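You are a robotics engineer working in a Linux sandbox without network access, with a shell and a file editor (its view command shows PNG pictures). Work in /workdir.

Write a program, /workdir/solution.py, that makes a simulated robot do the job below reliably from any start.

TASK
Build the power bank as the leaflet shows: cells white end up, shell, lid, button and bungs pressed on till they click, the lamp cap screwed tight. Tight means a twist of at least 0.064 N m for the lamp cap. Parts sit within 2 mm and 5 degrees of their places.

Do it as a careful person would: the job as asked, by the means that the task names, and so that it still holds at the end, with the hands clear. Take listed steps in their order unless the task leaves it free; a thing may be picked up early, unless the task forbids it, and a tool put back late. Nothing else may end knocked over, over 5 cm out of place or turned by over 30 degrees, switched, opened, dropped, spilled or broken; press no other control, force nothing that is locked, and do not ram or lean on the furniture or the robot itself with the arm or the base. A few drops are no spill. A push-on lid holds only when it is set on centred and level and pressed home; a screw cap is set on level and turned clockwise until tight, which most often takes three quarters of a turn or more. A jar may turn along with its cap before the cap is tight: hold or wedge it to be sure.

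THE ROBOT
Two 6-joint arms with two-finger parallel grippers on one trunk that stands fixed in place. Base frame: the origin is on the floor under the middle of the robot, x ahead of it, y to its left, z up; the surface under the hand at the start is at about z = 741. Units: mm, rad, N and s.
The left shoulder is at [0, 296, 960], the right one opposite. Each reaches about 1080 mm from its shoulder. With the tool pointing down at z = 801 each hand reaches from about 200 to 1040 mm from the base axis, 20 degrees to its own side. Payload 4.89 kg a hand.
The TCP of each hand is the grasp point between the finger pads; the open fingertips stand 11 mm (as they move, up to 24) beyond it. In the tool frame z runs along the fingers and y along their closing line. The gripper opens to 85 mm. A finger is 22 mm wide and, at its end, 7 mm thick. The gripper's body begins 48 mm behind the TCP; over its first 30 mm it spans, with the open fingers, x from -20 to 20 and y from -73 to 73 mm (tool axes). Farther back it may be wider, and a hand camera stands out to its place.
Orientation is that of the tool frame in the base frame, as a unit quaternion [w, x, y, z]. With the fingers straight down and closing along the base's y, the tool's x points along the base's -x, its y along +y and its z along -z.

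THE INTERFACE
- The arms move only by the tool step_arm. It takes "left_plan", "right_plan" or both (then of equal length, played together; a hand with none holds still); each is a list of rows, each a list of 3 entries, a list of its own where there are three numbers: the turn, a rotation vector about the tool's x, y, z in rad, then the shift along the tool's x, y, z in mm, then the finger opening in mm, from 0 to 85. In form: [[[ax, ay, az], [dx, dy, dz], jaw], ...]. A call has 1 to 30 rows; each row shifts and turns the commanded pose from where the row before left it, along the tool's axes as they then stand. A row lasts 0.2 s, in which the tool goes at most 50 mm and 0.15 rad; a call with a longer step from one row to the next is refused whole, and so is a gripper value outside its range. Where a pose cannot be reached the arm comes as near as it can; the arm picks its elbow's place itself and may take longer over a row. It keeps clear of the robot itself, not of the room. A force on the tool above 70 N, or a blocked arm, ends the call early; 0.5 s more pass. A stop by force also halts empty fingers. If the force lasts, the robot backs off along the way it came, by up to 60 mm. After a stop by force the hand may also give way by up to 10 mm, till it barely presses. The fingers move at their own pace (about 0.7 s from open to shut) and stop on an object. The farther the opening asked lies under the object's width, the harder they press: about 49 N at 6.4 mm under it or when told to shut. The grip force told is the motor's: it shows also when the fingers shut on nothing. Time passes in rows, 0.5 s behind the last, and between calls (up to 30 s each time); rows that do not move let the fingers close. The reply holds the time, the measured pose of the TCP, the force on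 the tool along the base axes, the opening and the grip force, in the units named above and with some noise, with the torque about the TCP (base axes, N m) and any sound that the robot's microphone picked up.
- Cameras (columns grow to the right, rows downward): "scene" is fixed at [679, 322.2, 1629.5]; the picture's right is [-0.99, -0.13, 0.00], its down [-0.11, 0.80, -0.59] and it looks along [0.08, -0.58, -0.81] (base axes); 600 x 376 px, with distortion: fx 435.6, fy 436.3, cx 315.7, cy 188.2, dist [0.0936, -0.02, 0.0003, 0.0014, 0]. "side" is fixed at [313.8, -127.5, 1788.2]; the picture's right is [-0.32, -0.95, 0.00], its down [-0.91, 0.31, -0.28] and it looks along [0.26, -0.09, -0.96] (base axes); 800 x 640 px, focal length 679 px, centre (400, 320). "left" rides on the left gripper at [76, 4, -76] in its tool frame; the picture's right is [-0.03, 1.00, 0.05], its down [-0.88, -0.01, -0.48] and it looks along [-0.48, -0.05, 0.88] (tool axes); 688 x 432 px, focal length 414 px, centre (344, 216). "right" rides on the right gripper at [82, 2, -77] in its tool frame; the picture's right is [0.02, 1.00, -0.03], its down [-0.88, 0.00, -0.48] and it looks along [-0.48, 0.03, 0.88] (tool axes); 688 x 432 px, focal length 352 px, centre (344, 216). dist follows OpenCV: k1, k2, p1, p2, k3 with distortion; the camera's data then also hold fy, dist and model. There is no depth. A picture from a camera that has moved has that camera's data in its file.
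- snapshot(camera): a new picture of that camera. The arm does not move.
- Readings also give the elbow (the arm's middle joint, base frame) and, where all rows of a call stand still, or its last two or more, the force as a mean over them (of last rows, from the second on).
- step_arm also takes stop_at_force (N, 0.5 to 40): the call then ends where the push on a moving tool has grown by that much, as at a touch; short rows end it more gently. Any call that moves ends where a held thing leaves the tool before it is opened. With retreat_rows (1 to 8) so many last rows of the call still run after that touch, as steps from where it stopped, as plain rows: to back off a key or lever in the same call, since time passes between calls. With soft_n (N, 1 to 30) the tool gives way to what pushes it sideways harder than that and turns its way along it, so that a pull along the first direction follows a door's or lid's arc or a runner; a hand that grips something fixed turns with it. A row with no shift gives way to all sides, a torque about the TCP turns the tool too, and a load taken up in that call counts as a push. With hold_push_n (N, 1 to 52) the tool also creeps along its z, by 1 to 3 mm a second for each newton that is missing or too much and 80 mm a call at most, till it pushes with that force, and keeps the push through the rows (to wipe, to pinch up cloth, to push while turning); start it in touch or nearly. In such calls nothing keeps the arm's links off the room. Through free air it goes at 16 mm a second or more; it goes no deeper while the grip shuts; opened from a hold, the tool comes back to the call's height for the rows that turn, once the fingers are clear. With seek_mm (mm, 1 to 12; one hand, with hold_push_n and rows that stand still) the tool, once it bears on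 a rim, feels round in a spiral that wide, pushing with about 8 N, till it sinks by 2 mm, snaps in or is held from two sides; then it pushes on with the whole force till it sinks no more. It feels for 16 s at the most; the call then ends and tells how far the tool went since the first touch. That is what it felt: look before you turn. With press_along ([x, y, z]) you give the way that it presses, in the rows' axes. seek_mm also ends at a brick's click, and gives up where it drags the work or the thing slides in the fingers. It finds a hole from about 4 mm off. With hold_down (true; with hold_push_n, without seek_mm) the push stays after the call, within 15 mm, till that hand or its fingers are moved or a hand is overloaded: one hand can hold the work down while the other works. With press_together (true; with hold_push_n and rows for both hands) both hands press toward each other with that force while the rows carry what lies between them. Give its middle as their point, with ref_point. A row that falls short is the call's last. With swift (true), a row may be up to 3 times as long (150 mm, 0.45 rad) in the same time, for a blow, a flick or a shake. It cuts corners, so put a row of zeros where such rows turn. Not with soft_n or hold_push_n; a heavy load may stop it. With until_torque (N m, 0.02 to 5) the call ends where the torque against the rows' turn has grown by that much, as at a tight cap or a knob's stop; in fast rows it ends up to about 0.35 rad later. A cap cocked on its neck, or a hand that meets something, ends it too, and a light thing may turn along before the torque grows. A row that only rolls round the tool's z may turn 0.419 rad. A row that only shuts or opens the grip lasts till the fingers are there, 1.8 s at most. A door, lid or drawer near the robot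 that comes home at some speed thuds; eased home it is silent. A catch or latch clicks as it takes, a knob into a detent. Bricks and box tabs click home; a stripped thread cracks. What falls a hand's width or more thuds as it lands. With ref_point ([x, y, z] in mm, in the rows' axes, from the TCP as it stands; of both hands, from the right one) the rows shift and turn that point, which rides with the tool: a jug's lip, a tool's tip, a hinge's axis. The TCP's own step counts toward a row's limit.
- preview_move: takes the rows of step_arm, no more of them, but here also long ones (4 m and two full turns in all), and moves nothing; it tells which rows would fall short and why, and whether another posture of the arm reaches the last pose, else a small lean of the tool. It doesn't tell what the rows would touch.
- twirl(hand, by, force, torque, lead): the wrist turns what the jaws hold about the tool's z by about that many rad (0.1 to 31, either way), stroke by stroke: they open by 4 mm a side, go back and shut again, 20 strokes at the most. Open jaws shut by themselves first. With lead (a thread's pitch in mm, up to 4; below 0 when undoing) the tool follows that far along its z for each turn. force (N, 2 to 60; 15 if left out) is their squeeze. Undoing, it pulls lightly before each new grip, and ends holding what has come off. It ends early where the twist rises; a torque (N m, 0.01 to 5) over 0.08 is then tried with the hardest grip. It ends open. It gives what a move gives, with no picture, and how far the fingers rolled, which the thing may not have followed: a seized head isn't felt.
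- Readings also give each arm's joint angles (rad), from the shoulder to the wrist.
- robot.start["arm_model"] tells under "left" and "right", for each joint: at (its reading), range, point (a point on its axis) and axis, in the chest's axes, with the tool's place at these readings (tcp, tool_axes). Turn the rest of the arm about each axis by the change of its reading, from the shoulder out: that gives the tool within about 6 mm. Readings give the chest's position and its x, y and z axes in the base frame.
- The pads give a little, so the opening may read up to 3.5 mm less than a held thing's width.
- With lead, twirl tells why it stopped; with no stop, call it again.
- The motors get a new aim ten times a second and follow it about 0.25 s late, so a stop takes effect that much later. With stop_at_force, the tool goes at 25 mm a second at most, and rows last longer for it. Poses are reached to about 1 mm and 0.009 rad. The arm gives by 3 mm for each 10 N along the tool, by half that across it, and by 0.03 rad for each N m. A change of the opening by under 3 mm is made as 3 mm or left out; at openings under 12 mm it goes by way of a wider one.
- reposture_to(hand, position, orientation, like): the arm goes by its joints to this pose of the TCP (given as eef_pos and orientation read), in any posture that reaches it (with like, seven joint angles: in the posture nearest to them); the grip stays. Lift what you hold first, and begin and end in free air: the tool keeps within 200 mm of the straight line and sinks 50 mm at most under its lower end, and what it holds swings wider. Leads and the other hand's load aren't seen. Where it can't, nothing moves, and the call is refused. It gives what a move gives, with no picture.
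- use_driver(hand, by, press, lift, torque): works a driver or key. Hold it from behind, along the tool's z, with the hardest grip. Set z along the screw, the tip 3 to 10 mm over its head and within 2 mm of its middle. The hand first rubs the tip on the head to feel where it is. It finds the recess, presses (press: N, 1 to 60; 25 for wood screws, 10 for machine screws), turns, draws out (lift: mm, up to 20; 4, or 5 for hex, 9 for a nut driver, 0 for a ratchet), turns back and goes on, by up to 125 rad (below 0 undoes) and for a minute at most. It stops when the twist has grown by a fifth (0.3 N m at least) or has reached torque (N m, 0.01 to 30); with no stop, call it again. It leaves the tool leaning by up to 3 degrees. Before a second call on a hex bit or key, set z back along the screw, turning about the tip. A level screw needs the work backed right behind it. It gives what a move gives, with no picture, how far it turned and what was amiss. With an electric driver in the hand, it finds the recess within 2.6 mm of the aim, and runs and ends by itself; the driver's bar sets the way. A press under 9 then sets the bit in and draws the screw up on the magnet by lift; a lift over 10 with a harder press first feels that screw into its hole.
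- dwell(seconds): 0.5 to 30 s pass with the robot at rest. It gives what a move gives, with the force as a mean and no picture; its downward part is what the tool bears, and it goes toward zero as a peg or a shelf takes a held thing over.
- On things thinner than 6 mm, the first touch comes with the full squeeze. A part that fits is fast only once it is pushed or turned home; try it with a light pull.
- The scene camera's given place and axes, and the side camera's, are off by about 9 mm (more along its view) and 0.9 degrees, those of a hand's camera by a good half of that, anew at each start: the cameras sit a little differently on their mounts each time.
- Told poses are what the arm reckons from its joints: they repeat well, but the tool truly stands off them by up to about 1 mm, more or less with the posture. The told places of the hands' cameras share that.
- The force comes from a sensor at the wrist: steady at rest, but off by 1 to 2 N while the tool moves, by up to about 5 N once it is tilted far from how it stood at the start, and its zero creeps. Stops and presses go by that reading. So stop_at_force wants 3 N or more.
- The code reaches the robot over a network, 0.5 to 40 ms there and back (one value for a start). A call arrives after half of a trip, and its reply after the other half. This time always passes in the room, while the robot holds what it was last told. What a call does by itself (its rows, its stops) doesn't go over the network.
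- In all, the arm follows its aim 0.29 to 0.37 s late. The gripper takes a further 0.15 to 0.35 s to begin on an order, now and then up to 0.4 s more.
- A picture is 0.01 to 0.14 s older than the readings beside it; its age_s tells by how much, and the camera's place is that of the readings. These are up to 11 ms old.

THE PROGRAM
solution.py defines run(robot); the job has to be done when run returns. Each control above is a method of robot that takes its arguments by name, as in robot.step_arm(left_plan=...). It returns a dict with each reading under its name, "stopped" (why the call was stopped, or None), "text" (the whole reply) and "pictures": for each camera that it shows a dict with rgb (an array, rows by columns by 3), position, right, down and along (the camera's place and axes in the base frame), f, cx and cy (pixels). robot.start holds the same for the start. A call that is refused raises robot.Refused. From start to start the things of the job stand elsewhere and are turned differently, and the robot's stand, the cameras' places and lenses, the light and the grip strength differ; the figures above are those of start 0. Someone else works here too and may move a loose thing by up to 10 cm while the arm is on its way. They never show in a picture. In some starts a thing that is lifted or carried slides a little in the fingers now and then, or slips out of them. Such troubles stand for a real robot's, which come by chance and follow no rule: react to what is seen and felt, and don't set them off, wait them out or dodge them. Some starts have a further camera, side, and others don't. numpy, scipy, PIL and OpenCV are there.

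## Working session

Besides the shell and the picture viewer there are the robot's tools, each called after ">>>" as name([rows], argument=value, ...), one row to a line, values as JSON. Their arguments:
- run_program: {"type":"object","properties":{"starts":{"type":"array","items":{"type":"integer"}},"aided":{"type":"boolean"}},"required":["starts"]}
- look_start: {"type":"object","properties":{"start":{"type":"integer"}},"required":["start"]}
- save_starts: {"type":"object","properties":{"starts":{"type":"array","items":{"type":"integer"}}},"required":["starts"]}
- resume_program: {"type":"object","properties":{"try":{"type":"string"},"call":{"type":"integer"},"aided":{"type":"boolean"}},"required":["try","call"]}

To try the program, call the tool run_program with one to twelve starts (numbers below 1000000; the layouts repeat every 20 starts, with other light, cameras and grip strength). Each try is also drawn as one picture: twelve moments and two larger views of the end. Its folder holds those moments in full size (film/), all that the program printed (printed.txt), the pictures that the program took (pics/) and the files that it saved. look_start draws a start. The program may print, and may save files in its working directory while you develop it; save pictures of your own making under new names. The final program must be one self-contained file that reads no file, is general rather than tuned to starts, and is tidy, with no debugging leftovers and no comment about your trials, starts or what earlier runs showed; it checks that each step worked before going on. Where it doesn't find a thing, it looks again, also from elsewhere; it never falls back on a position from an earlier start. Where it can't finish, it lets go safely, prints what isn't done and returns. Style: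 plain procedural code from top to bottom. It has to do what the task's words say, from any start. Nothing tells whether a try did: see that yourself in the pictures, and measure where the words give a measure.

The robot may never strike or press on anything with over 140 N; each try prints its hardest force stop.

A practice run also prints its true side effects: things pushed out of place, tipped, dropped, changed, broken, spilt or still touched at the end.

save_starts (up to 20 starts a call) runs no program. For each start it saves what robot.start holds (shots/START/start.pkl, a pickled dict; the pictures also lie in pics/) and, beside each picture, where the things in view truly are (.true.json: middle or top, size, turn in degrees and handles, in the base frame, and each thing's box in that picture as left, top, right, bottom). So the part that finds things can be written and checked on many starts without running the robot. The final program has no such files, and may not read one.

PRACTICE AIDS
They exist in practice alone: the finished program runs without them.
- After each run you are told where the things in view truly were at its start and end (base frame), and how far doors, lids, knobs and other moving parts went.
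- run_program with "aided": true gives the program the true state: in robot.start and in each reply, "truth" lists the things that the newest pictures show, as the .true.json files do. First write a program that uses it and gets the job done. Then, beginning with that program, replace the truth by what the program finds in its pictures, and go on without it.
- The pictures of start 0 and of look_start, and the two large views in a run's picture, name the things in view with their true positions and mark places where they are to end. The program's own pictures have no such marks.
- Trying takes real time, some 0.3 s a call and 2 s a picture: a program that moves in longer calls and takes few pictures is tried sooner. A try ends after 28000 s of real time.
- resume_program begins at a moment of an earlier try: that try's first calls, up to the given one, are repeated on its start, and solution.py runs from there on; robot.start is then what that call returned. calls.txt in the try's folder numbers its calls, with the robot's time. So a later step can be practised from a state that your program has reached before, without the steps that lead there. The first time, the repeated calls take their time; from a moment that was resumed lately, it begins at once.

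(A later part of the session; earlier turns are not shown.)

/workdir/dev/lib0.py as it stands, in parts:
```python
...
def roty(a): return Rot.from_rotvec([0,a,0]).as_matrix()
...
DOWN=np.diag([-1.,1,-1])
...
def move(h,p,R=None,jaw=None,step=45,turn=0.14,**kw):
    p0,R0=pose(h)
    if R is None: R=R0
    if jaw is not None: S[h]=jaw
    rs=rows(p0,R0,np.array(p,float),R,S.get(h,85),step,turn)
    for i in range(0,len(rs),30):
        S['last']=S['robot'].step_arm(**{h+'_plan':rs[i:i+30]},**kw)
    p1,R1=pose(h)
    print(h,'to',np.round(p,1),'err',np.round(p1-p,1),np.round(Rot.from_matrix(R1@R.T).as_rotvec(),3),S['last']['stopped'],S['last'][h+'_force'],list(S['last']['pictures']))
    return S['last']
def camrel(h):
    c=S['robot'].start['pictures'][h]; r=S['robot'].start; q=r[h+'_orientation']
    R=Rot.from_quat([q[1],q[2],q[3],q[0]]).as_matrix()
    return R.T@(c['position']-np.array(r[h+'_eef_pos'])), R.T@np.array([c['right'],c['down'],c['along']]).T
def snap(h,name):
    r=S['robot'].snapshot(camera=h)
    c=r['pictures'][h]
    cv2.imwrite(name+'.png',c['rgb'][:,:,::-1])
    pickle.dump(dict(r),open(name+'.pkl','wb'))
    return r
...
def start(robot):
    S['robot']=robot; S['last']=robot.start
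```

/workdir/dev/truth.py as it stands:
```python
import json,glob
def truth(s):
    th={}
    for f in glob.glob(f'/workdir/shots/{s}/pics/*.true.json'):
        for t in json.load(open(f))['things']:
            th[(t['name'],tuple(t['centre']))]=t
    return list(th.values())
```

View /workdir/dev/v.png

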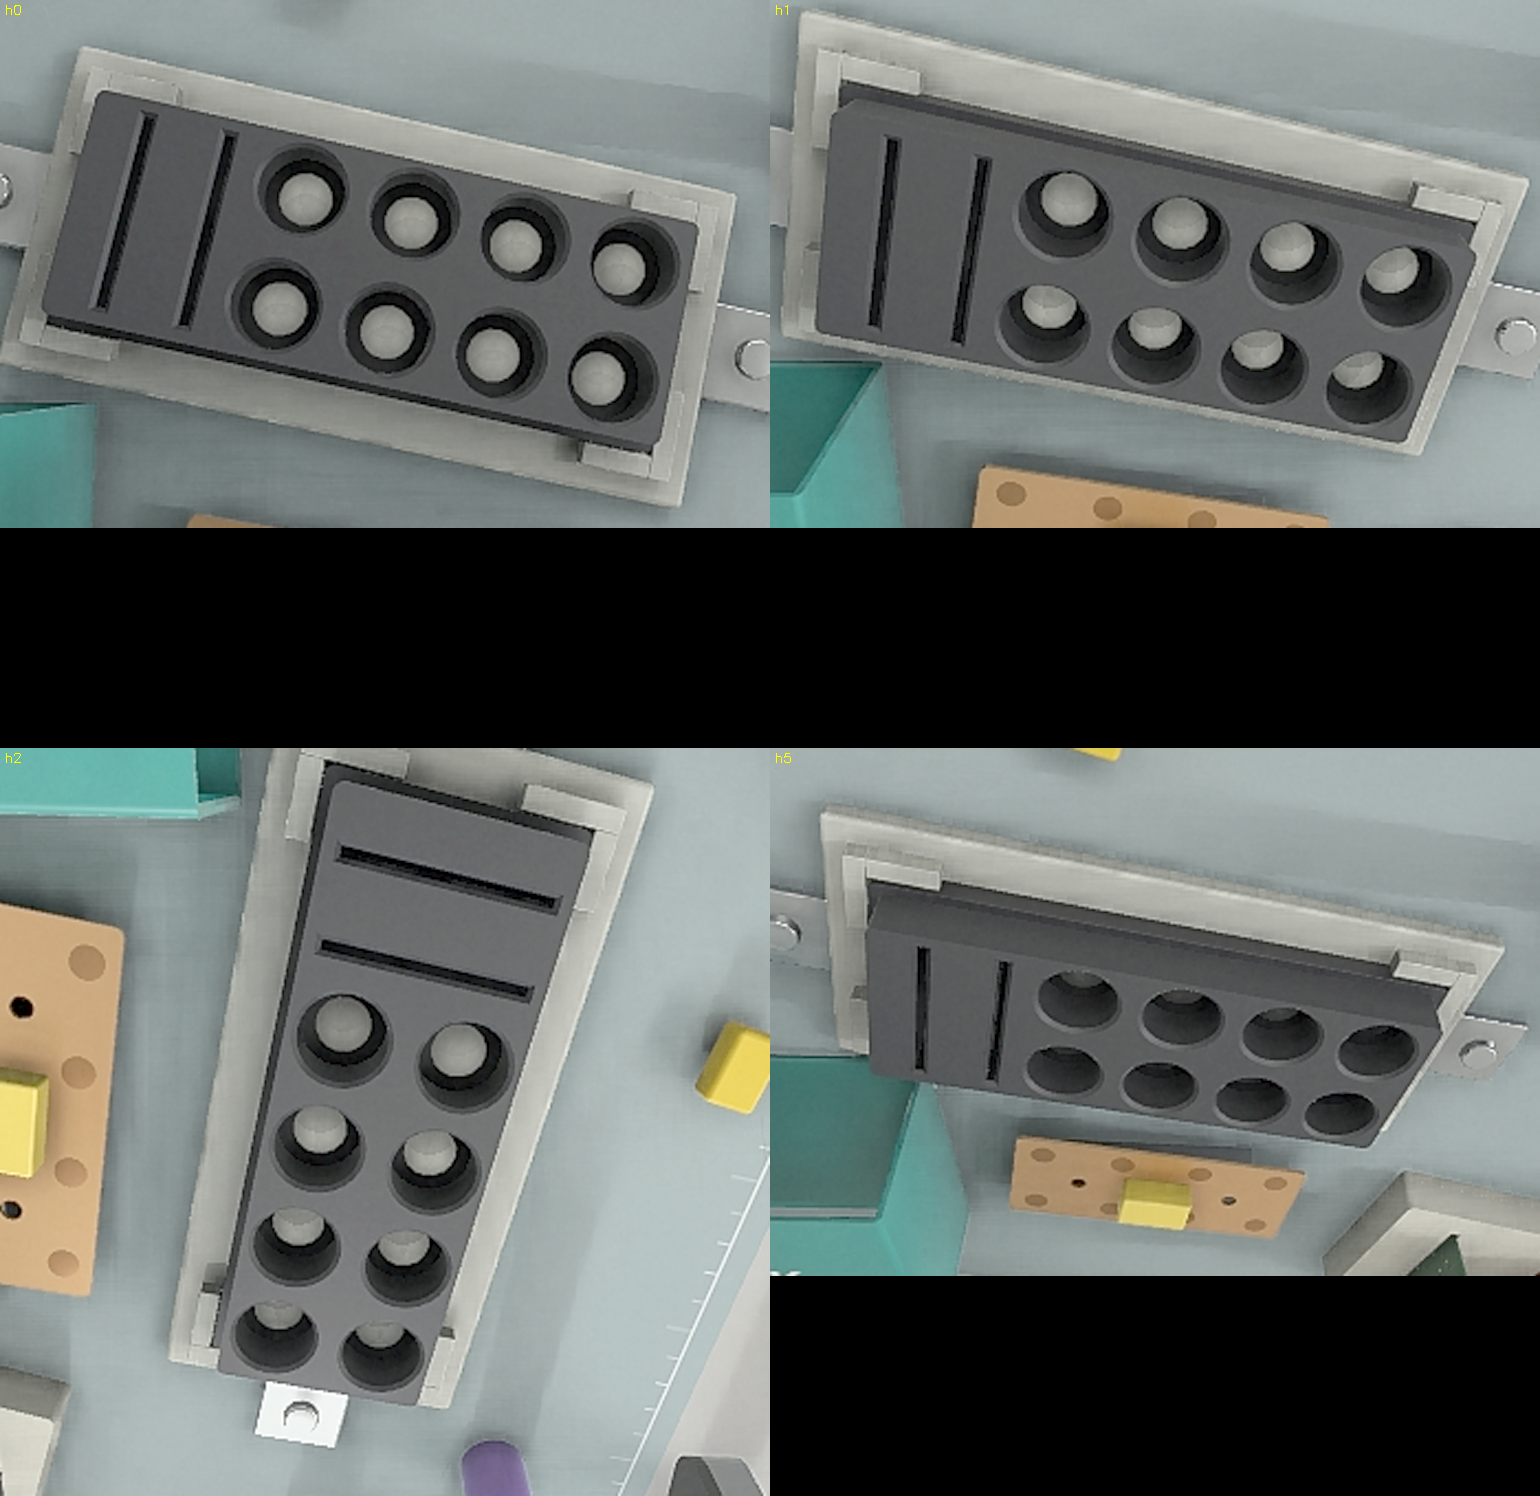

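>>> save_starts(starts=[20,21,41])

```text
shots/20: start.pkl, pics/000_scene.true.json, pics/000_right.true.json, pics/000_left.true.json, pics/000_side.true.json
shots/21: start.pkl, pics/000_scene.true.json, pics/000_right.true.json, pics/000_left.true.json, pics/000_side.true.json
shots/41: start.pkl, pics/000_scene.true.json, pics/000_right.true.json, pics/000_left.true.json, pics/000_side.true.json
```

```bash
cd /workdir; python3 - <<'E'
import sys; sys.path.insert(0,'dev')
from truth import truth
import pickle
for s in (0,20,1,21,41):
    T=truth(s); d=pickle.load(open(f'shots/{s}/start.pkl','rb'))
    print(s,[(t['name'][5:],t['centre'],t['size'][0],t['yaw']) for t in T if t['name'] in('case shell','case lid')],d['right_eef_pos'],list(d['pictures']),d['pictures']['right']['f'],d['pictures']['side']['position'] if 'side' in d['pictures'] else '')
E
cat > dev/cv.py <<'E'
import numpy as np, cv2, pickle
from scipy.spatial.transform import Rotation as Rot
from scipy.optimize import least_squares
def load(path,h=None):
    r=pickle.load(open(path,'rb'))
    h=h or list(r['pictures'])[0]
    c=r['pictures'][h]
    M=np.array([c['right'],c['down'],c['along']]).T
    u,_,vt=np.linalg.svd(M)
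    return dict(img=c['rgb'].astype(np.float32),P=np.array(c['position'],float),R=u@vt,f=c['f'],c=np.array([c['cx']-.5,c['cy']-.5]),r=r)
def corr(v,k):
    w=dict(v); w['P']=v['P']+v['R']@k[:3]; w['R']=v['R']@Rot.from_rotvec(np.array(k[3:6])/100).as_matrix(); return w
def proj(v,X):
    q=(X-v['P'])@v['R']; return q[...,:2]/q[...,2:]*v['f']+v['c']
def ray(v,uv):
    uv=np.asarray(uv,float); d=np.concatenate([(uv-v['c'])/v['f'],np.ones(uv.shape[:-1]+(1,))],-1); return d@v['R'].T
def back(v,uv,z):
    d=ray(v,uv); return v['P']+d*((z-v['P'][2])/d[...,2:])
def rotz(a): return Rot.from_rotvec([0,0,a]).as_matrix()
def rect(v,O,Rm,a,b,res):
    A,B=np.meshgrid(np.arange(a[0],a[1],res),np.arange(b[1],b[0],-res))
    uv=proj(v,O+A[...,None]*Rm[:,0]+B[...,None]*Rm[:,1]).astype(np.float32)
    return cv2.remap(v['img'],uv[...,0],uv[...,1],cv2.INTER_CUBIC)
def ring(c,r,n=24):
    a=np.arange(n)*2*np.pi/n; N=np.stack([np.cos(a),np.sin(a),0*a],1)
    return np.array(c)+r*N,N
def line(p,q,N,n=12):
    t=(np.arange(n)[:,None]+.5)/n
    return np.array(p)*(1-t)+np.array(q)*t,np.tile(np.array(N,float),(n,1))
def edges(v,X,T,N,sign,rad,ch):
    uv=proj(v,X); t=proj(v,X+.1*T)-uv; t/=np.linalg.norm(t,axis=1,keepdims=True)
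    n=np.stack([t[:,1],-t[:,0]],1); n*=np.sign(((proj(v,X+.1*N)-uv)*n).sum(1))[:,None]
    s=np.arange(-rad-1,rad+1.01,.25)
    g=uv[:,None]+s[None,:,None]*n[:,None]
    im=cv2.GaussianBlur(ch(v['img']),(0,0),.6)
    pr=cv2.remap(im,g[...,0].astype(np.float32),g[...,1].astype(np.float32),cv2.INTER_CUBIC)
    d=(pr[:,4:]-pr[:,:-4])*np.reshape(sign,(-1,1)); s=s[2:-2]
    i=np.clip(d.argmax(1),1,len(s)-2); k=np.arange(len(i))
    a,b,c=d[k,i-1],d[k,i],d[k,i+1]
    off=s[i]+.25*np.clip(.5*(a-c)/np.minimum(a-2*b+c,-1e-6),-1,1)
    ok=(np.abs(off)<rad)&(b>2)
    return uv+off[:,None]*n,n,ok
def fit(views,model,x0,free,rads=(6,3,2,1.5),ch=lambda im:im.mean(2),cal=None):
    x=dict(x0); 
    def cams(x): return [corr(v,[x['k%d'%i] for i in range(6)] if cal is None else cal) for v in views]
    for rad in rads:
        obs=[]
        for j,v in enumerate(cams(x)):
            X,T,N,sg,use=model(x,v,j); e,n,ok=edges(v,X,T,N,sg,rad,ch); obs.append((e,n,ok&use))
        def res(p,sep=False):
            y=dict(x); y.update(zip(free,p))
            r=[((proj(v,model(y,v,j)[0])-e)*n).sum(1)[ok] for j,(v,(e,n,ok)) in enumerate(zip(cams(y),obs))]
            return r if sep else np.concatenate(r)
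        o=least_squares(res,[x[k] for k in free],loss='cauchy',f_scale=.4 if rad<3 else 1,diff_step=None,x_scale='jac')
        x.update(zip(free,o.x))
    sd=np.sqrt(np.diag(np.linalg.pinv(o.jac.T@o.jac)))*.3
    print(' '.join('%s=%.3f(%.2f)'%(k,x[k],s) for k,s in zip(free,sd)))
    print('  med',[(len(r),round(float(np.median(np.abs(r))),2)) for r in res(o.x,True)])
    return x
E
cat > dev/m1.py <<'E'
from cv import *
V=[load('/workdir/runs/005_start1/h%d.pkl'%i) for i in range(7)]
# floor discs as blobs, triangulated, with the camera's error
obs=[]
v=V[0]
pix=np.array([[306,198],[412,222],[516,246],[619,269],[281,308],[387,332],[493,356],[598,378]])/2.2+[150,90]
X=back(v,pix,755); print(X.round(1))
d=X[3]-X[0]; print(np.degrees(np.arctan2(d[1],d[0])),np.linalg.norm(d)/3,np.linalg.norm(X[4]-X[0]))
def model(x,v,j):
    R=rotz(np.radians(x['yaw'])); O=np.array([x['x'],x['y'],x['z']])
    Xs,Ns,sg,use=[],[],[],[]
    cam=(v['P']-O)@R
    for i in range(4):
        for s in(-1,1):
            c=np.array([(i-1.5)*x['px'],s*x['py']/2,0])
            X,N=ring(c,x['rd']); t=x['h']/(cam[2]); up=X+(cam-X)*t
            Xs.append(X);Ns.append(N);sg+= [-1]*24; use+=list(np.linalg.norm((up-c)[:,:2],axis=1)<x['rr']-2.5)
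            X,N=ring(c+[0,0,x['h']],x['rr']); Xs.append(X);Ns.append(N);sg+=[1]*24; use+=list((((cam-X)*N).sum(1)>.35*cam[2])&bool(x['rim']))
    X=np.vstack(Xs)@R.T+O; N=np.vstack(Ns)@R.T
    return X,np.cross([0,0,1],N),N,np.array(sg),np.array(use)
x=dict(x=X[:,0].mean(),y=X[:,1].mean(),z=755,yaw=np.degrees(np.arctan2(d[1],d[0])),px=26,py=27,rd=6.5,rr=11.5,h=13,rim=0,k0=0,k1=0,k2=0,k3=0,k4=0,k5=0)
K=['k%d'%i for i in range(6)]
x=fit(V[:1],model,x,['x','y','z','yaw','py','rd'])
x=fit([V[0],V[1],V[6]],model,x,['x','y','z','yaw','px','py','rd'],rads=(10,6,3,2))
x=fit(V[:5]+[V[6]],model,x,['x','y','z','yaw','px','py','rd']+K,rads=(16,12,8,6,3,2,1.5))
x['rim']=1
x=fit(V,model,x,['x','y','z','yaw','px','py','rd','rr','h']+K,rads=(4,3,2,1.5))
pickle.dump(x,open('cal1.pkl','wb'))
cal=[x[k] for k in K]; R=rotz(np.radians(x['yaw']))
ims=[rect(corr(V[i],cal),np.array([x['x'],x['y'],x['z']+x['h']]),R,(-105,65),(-35,35),.125) for i in (0,3)]
im=(np.clip(np.vstack(ims)/255,0,1)**.6*255).astype(np.uint8)[:,:,::-1].copy()
for a in range(-100,65,10):
    u=int((a+105)*8); cv2.line(im,(u,550),(u,570),(0,0,255),1); cv2.putText(im,str(a),(u-10,545),0,.4,(0,0,255))
cv2.imwrite('v.png',im)
E
cd dev; python3 m1.py
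```

```text
0 [('shell', [773.0, -500.0, 767.0], 130.0, -93.0), ('lid', [671.0, -510.0, 749.0], 130.0, -80.0)] [575.9, -530.4, 1091.2] ['scene', 'right', 'left', 'side'] 351.7 [ 313.8 -127.5 1788.2]
20 [('shell', [773.0, -500.0, 767.0], 130.0, -93.0), ('lid', [671.0, -510.0, 749.0], 130.0, -80.0)] [512.1, -463.7, 1008.0] ['scene', 'right', 'left', 'side'] 372.9 [ 471.5 -146.5 1828.3]
1 [('shell', [834.0, -431.0, 775.0], 153.0, -88.0), ('lid', [747.0, -608.0, 755.0], 153.0, 67.0)] [592.9, -487.2, 1008.2] ['scene', 'right', 'left', 'side'] 395.9 [ 550.8  -16.8 1797.1]
21 [('shell', [834.0, -431.0, 775.0], 153.0, -88.0), ('lid', [747.0, -608.0, 755.0], 153.0, 67.0)] [476.2, -439.0, 1080.5] ['scene', 'right', 'left', 'side'] 424.3 [ 499.4 -155.6 1822.8]
41 [('shell', [834.0, -431.0, 775.0], 153.0, -88.0), ('lid', [747.0, -608.0, 755.0], 153.0, 67.0)] [434.8, -445.0, 996.8] ['scene', 'right', 'left', 'side'] 371.5 [ 391.8 -491.4 1786.3]
[[ 736.6 -310.   755. ]
 [ 741.6 -282.3  755. ]
 [ 746.8 -254.9  755. ]
 [ 751.7 -227.6  755. ]
 [ 765.3 -314.9  755. ]
 [ 770.5 -287.6  755. ]
 [ 775.6 -260.1  755. ]
 [ 780.2 -232.7  755. ]]
79.58091371873391 27.911500824471762 29.208925587962668
x=759.732(0.02) y=-272.705(0.02) z=770.558(0.14) yaw=79.844(0.03) py=27.042(0.04) rd=6.271(0.01)
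  med [(184, 0.08)]
x=758.738(0.02) y=-271.924(0.02) z=759.036(0.08) yaw=79.811(0.03) px=27.493(0.02) py=28.597(0.03) rd=6.621(0.01)
  med [(181, 0.11), (103, 0.22), (155, 0.62)]
x=755.494(0.05) y=-267.452(0.03) z=758.811(0.05) yaw=80.015(0.24) px=27.154(0.07) py=28.246(0.08) rd=6.539(0.02) k0=3.200(0.07) k1=-3.180(0.08) k2=2.988(0.60) k3=-0.105(0.03) k4=0.651(0.03) k5=-0.307(0.42)
  med [(181, 0.12), (103, 0.14), (101, 0.2), (186, 0.09), (124, 0.13), (158, 0.08)]
x=755.450(0.03) y=-267.467(0.03) z=758.732(0.05) yaw=80.211(0.16) px=27.125(0.07) py=28.222(0.08) rd=6.538(0.02) rr=11.708(0.10) h=13.134(0.14) k0=3.188(0.07) k1=-3.147(0.07) k2=3.247(0.59) k3=-0.086(0.03) k4=0.651(0.03) k5=-0.663(0.28)
  med [(181, 0.12), (128, 0.15), (130, 0.25), (189, 0.08), (144, 0.17), (93, 0.35), (161, 0.07)]
```

View /workdir/dev/v.png

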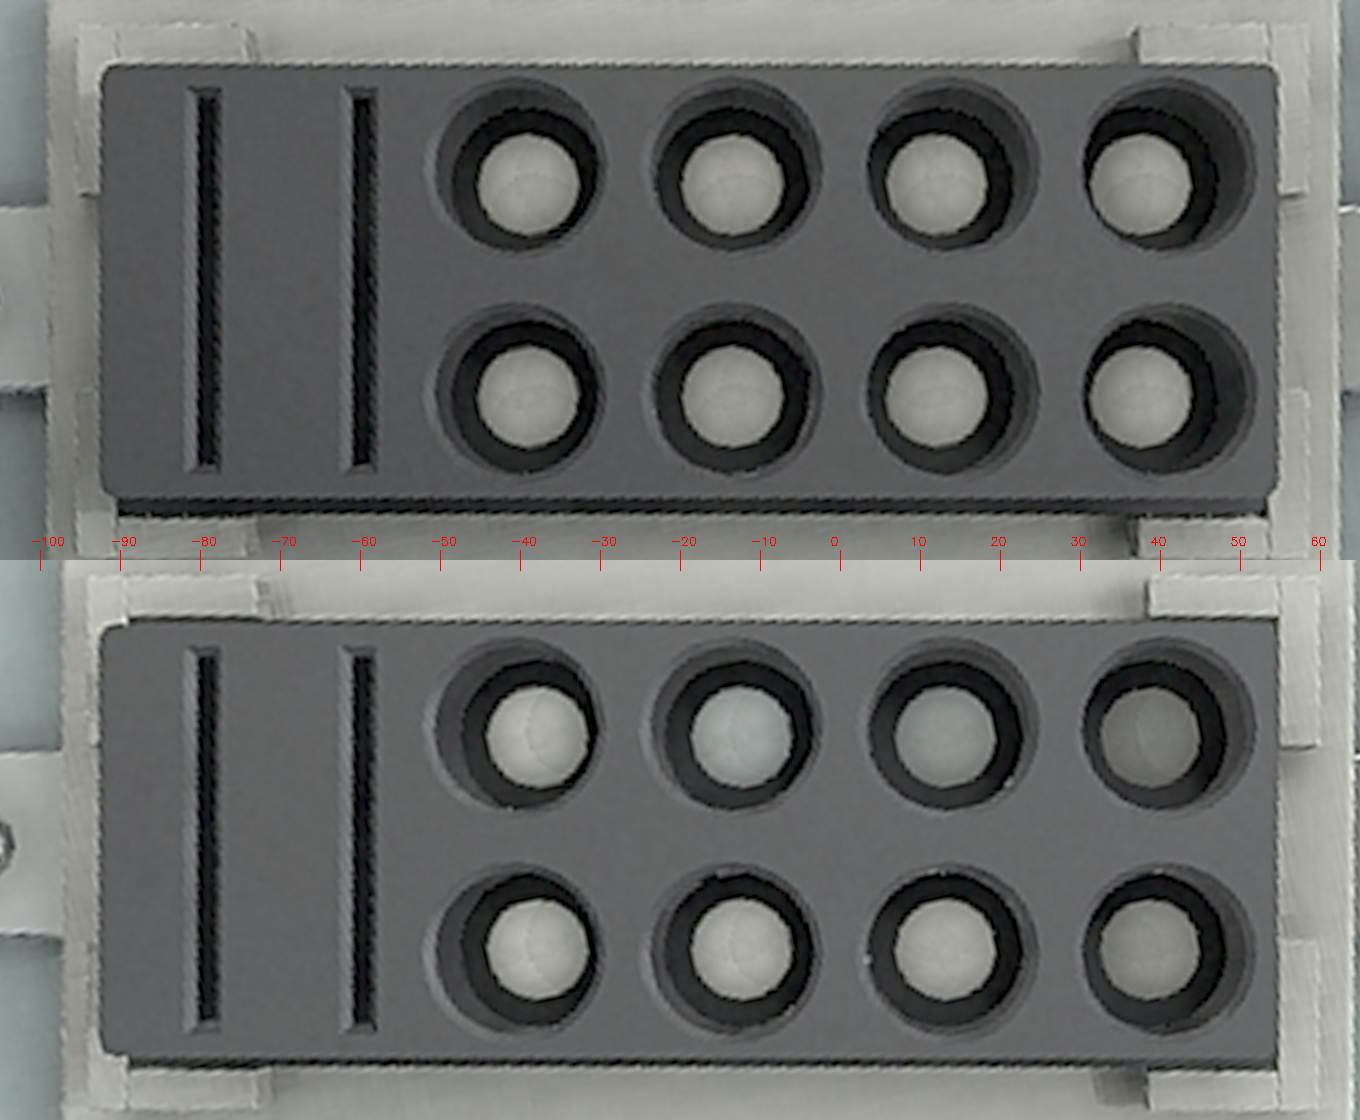

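```bash
cd /workdir; python3 - <<'E'
import re
L=open('runs/005_start1/printed.txt').read().splitlines()
for i,l in enumerate(L):
    m=re.search(r'err \[(.*?)\] \[(.*?)\]',l)
    e=[abs(float(x)) for x in m.group(1).split()]; r=[abs(float(x)) for x in m.group(2).split()]
    if max(e)>3 or max(r)>.02: print(i,l[:110])
import pickle,glob
for n in ('h3','b3','c0','lid0','lid1'):
    r=pickle.load(open(f'runs/005_start1/{n}.pkl','rb')); print(n,r['right_eef_pos'],r['right_orientation'],r['right_joint angles'])
print(r['text'])
E
```

```text
24 right to [ 720.5 -304.   774.4] err [ 0.5 -2.4  9. ] [-0.033 -0.003 -0.002] None [-4.4, -3.6, 25.4] []
25 right to [ 721.  -306.4  900. ] err [ 0.2 -1.  -9.8] [0.032 0.004 0.002] None [0.9, 1.0, 0.1] []
32 right to [ 669.8 -278.3  900. ] err [  0.3 -27.1  -0.6] [ 0.002 -0.004  1.628] None [0.8, 0.2, 0.5] []
33 right to [ 669.8 -278.3  797. ] err [  0.5 -28.  102.4] [ 0.002 -0.004  1.629] None [0.4, 0.2, 0.3] []
38 right to [ 701.5 -631.   900. ] err [-11.3  63.8  -1.2] [-0.179 -0.043 -0.504] stopped in row 18 (right hand):
39 right to [ 701.5 -631.   774.4] err [ -8.7  72.1 115.6] [-0.167 -0.042 -0.46 ] stopped in row 3 (right hand): 
41 right to [ 676.7 -630.7  900. ] err [12.3 54.7  0.3] [ 0.006  0.482 -0.367] stopped in row 4 (right hand): the
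42 right to [ 676.7 -630.7  797. ] err [12.8 53.7 98.6] [ 0.006  0.458 -0.34 ] stopped in row 3 (right hand): the
44 right to [ 650.8 -605.3  900. ] err [30.9 38.6 -1. ] [-0.279  0.29  -1.401] stopped in row 5 (right hand): the
45 right to [ 650.8 -605.3  797. ] err [27.1 46.5 78.6] [-0.21   0.202 -1.015] stopped in row 5 (right hand): the
53 right to [ 796.1 -630.3  900. ] err [-141.8   69.6    0.7] [-0.074 -0.357  0.217] stopped in row 6 (right hand
54 right to [ 796.1 -630.3  819.2] err [-132.5   80.7   77.5] [-0.071 -0.341  0.209] stopped in row 2 (right hand
59 right to [ 885.1 -283.6  900. ] err [-3.8 -7.6 -0.3] [-0.006 -0.021 -0.013] None [0.4, 0.6, 0.2] []
61 right to [ 885.5 -283.8  900. ] err [ -1.2  -0.4 -33.7] [ 0.002 -0.008 -0.   ] None [0.6, 0.2, -0.3] []
75 left to [949.5  -9.1 900. ] err [-100.3   70.9   35. ] [ 0.01  -0.042 -0.081] None [-0.6, -0.2, -0.1] []
76 left to [949.5  -9.1 830.5] err [-98.9  70.1 102.1] [ 0.009 -0.046 -0.081] None [-0.8, -0.1, 0.2] []Traceback (most recent call last):
  File "<stdin>", line 9, in <module>
KeyError: 'right_eef_pos'
```

```bash
cd /workdir; grep -A3 -n 'stopped in row' runs/005_start1/printed.txt | cut -c60-400 | head -8; python3 -c "
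import pickle
r=pickle.load(open('runs/005_start1/c0.pkl','rb')); print(r.keys(), r['text'])"; ls runs/005_start1/film; sed -n 45,60p runs/005_start1/calls.txt
```

```text
[-0.179 -0.043 -0.504] stopped in row 18 (right hand): the arm was blocked; the commanded pose is now the measured one [0.6, 1.0, 0.5] []
[-0.167 -0.042 -0.46 ] stopped in row 3 (right hand): the arm was blocked; the commanded pose is now the measured one [0.7, 0.7, 0.5] []
1 -0.002 -0.   ] None [0.2, 0.8, 0.4] []
.006  0.482 -0.367] stopped in row 4 (right hand): the arm was blocked; the commanded pose is now the measured one [0.3, 0.2, 0.2] []
.006  0.458 -0.34 ] stopped in row 3 (right hand): the arm was blocked; the commanded pose is now the measured one [0.5, 0.3, 0.6] []
.002 -0.    -0.   ] None [0.3, 0.4, 0.3] []
.279  0.29  -1.401] stopped in row 5 (right hand): the arm was blocked (forearm on something outside); the commanded pose is now the measured one [0.6, -0.1, 0.2] []
.21   0.202 -1.015] stopped in row 5 (right hand): the arm was blocked (forearm on something outside); the commanded pose is now the measured one [-0.2, -0.3, -0.4] []
dict_keys(['stopped', 'text', 'taken', 'pictures']) taken
00_0s.png
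01_11s.png
02_26s.png
03_38s.png
04_49s.png
05_63s.png
06_69s.png
07_81s.png
08_94s.png
09_106s.png
10_119s.png
11_129s.png
45 54.5 s snapshot
46 55.4 s step_arm
47 56.7 s step_arm
48 58.0 s step_arm
49 58.0 s snapshot
50 59.3 s step_arm
51 63.4 s step_arm
52 65.1 s step_arm
53 65.1 s snapshot
54 66.0 s step_arm
55 67.2 s step_arm
56 68.1 s step_arm
57 68.1 s snapshot
58 69.0 s step_arm
59 71.3 s step_arm
60 73.6 s step_arm
```

View /workdir/runs/005_start1/film.png

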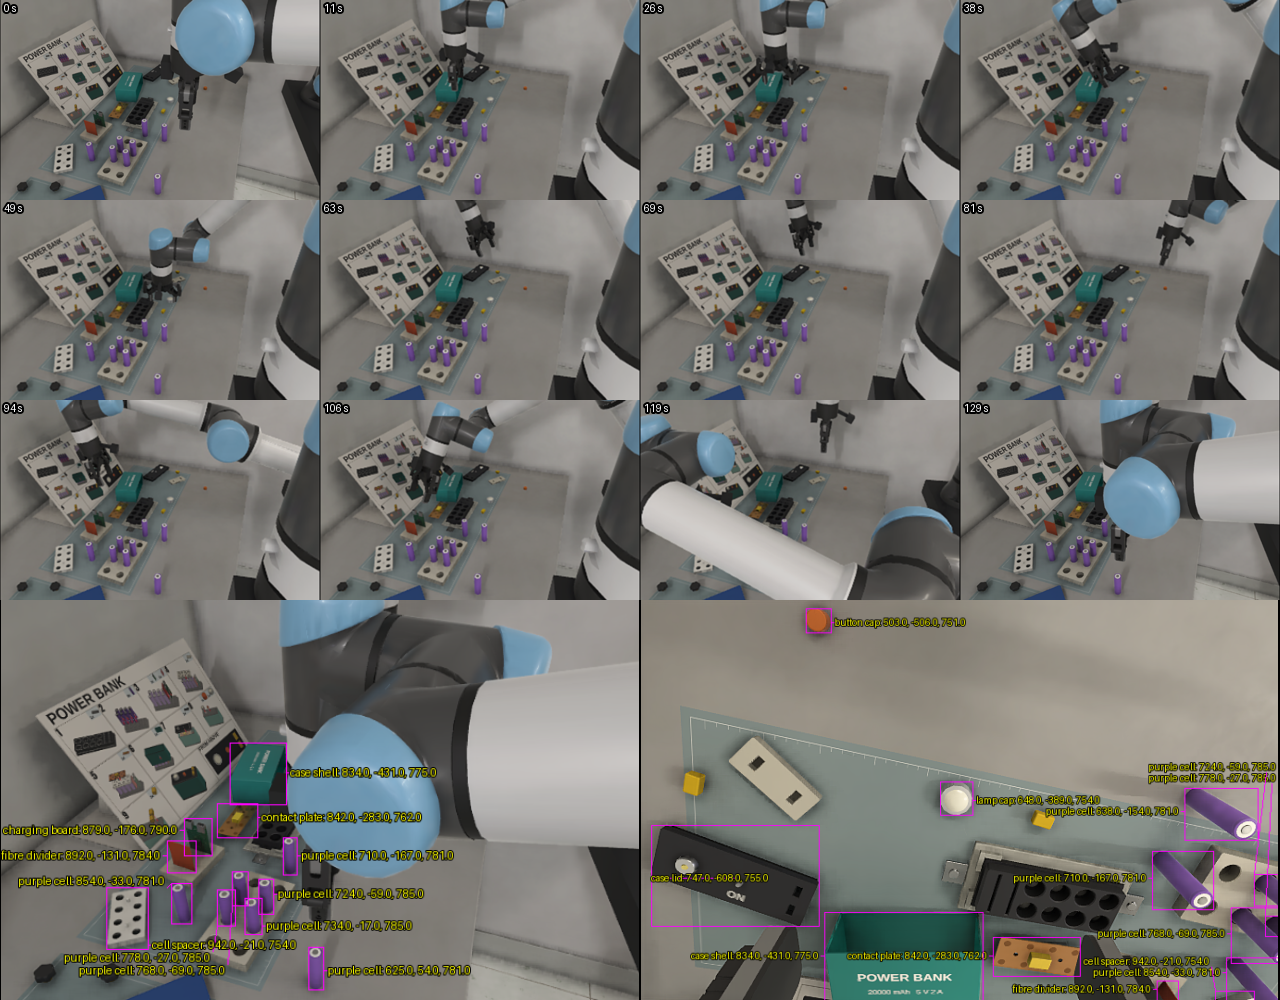

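```bash
cd /workdir/dev; cat > m2.py <<'E'
from cv import *
from truth import truth
out=[];info={}
for s in range(20):
    v=load(f'/workdir/shots/{s}/start.pkl','side'); T=truth(s)
    sh=[t for t in T if t['name']=='case shell'][0]; z=sh['foot_top_z'][0]
    # correct the camera by the truth boxes
    tt=[t for t in __import__('json').load(open(f'/workdir/shots/{s}/pics/000_side.true.json'))['things']]
    X=np.array([t['centre'] for t in tt]); uv=np.array([[(t['box'][0]+t['box'][2])/2-.5,(t['box'][1]+t['box'][3])/2-.5] for t in tt])
    o=least_squares(lambda k:np.r_[(proj(corr(v,k),X)-uv).ravel(),k[:3]/8,k[3:]/1],np.zeros(6),loss='cauchy')
    v=corr(v,o.x)
    im=rect(v,np.array([0,0,z]),rotz(np.pi/2)@np.diag([-1,1,1])@np.eye(3) if 0 else np.array([[0,1,0],[-1,0,0],[0,0,1.]]),(-600,1100),(200,1400),2.)
    g=cv2.GaussianBlur(np.clip(im,0,255).mean(2),(0,0),1); r=g-cv2.GaussianBlur(g,(0,0),3)
    # orientation from gradient histogram
    gx=cv2.Sobel(g,cv2.CV_32F,1,0);gy=cv2.Sobel(g,cv2.CV_32F,0,1)
    lab=cv2.cvtColor(np.clip(im,0,255).astype(np.uint8),cv2.COLOR_RGB2LAB).astype(np.float32)
    br=cv2.GaussianBlur(im[...,2]-im[...,0],(0,0),1.5)
    best=None
    for a in np.arange(-25,25,.25):
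        M=cv2.getRotationMatrix2D((425,300),a,1); w=cv2.warpAffine(br,M,(850,600))
        d=np.clip(np.diff(w,axis=0),-3,3)[:,100:700].sum(1); sc=np.sort(d)[-1]-np.sort(d)[0]
        if best is None or sc>best[0]: best=(sc,a)
    a=best[1]
    Rm=rotz(np.radians(a))@np.array([[0,1,0],[-1,0,0],[0,0,1.]])
    im=rect(v,np.array([0,0,z]),Rm,(-600,1100),(200,1400),2.)
    br=cv2.GaussianBlur(im[...,2]-im[...,0],(0,0),1.5); d=np.clip(np.diff(br,axis=0),-3,3)[:,200:650].sum(1)
    top=d.argmax(); bot=d.argmin()
    d=np.clip(np.diff(br[top:bot],axis=1),-3,3).sum(0); right=450+d[450:].argmin()
    print(s,'L',sh['size'][0],'yaw',a,'mat u',1400-2*top,1400-2*bot,'right',-600+2*right)
    info[s]=(a,1400-2*top,1400-2*bot,-600+2*right,z)
    im=rect(v,np.array([0,0,z])+Rm@[-600+2*right,1400-2*top,0],Rm,(-900,300),(-650,350),3.125)
    im=np.clip(im,0,255).astype(np.uint8)[:,:,::-1].copy()
    for k in range(-800,301,100): cv2.line(im,(int((k+900)/3.125),0),(int((k+900)/3.125),6),(0,0,255))
    for k in (0,100,200): cv2.line(im,(int((k+900)/3.125),0),(int((k+900)/3.125),320),(0,0,255)); cv2.line(im,(0,int((350-k)/3.125)),(384,int((350-k)/3.125)),(0,0,255))
    cv2.putText(im,str(s),(5,310),0,.7,(0,255,255),2); out.append(im)
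pickle.dump(info,open('mats.pkl','wb'))
cv2.imwrite('v.png',np.vstack([np.hstack(out[i:i+4]) for i in range(0,20,4)]))
E
python3 m2.py
```

```text
0 L 130.0 yaw 19.0 mat u 952 806 right 396
1 L 153.0 yaw 9.75 mat u 812 718 right 674
2 L 138.0 yaw -9.25 mat u 862 752 right 496
3 L 135.0 yaw -5.5 mat u 938 1158 right 300Traceback (most recent call last):
  File "/workdir/dev/m2.py", line 9, in <module>
    X=np.array([t['centre'] for t in tt]); uv=np.array([[(t['box'][0]+t['box'][2])/2-.5,(t['box'][1]+t['box'][3])/2-.5] for t in tt])
                                                          ~^^^^^^^
KeyError: 'box'
```

View /workdir/dev/v.png

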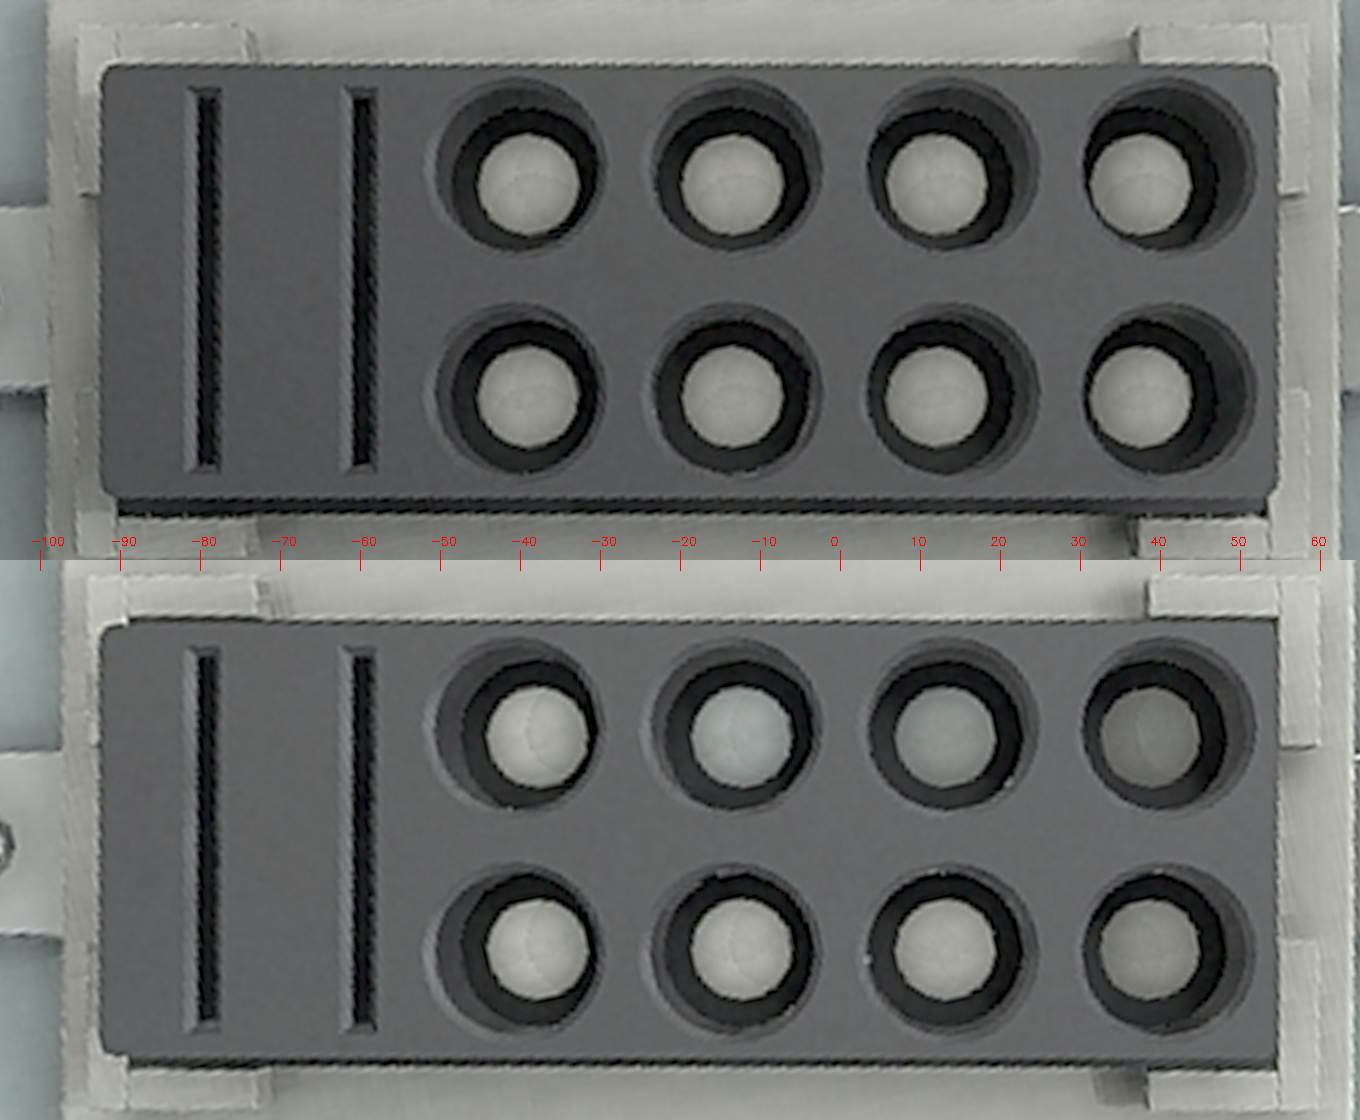

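```bash
cd /workdir; cat dev/lib0.py - > solution.py <<'E'
def run(robot):
    start(robot)
    pickle.dump(dict(robot.start),open('start.pkl','wb'))
    move('left',[380,400,1200],DOWN,jaw=0)
    move('right',[380,-150,1230],rotz(-0.1)@DOWN,jaw=0)
    snap('right','o0')
    move('right',[450,-150,1230],rotz(-0.6)@DOWN)
    snap('right','o1')
    move('right',[450,-150,1230],rotz(-0.2)@roty(-0.3)@DOWN)
    snap('right','o2')
    move('right',[380,-150,1230],rotz(0.4)@DOWN)
    snap('right','o3')
E
```

```text
(no output)
```

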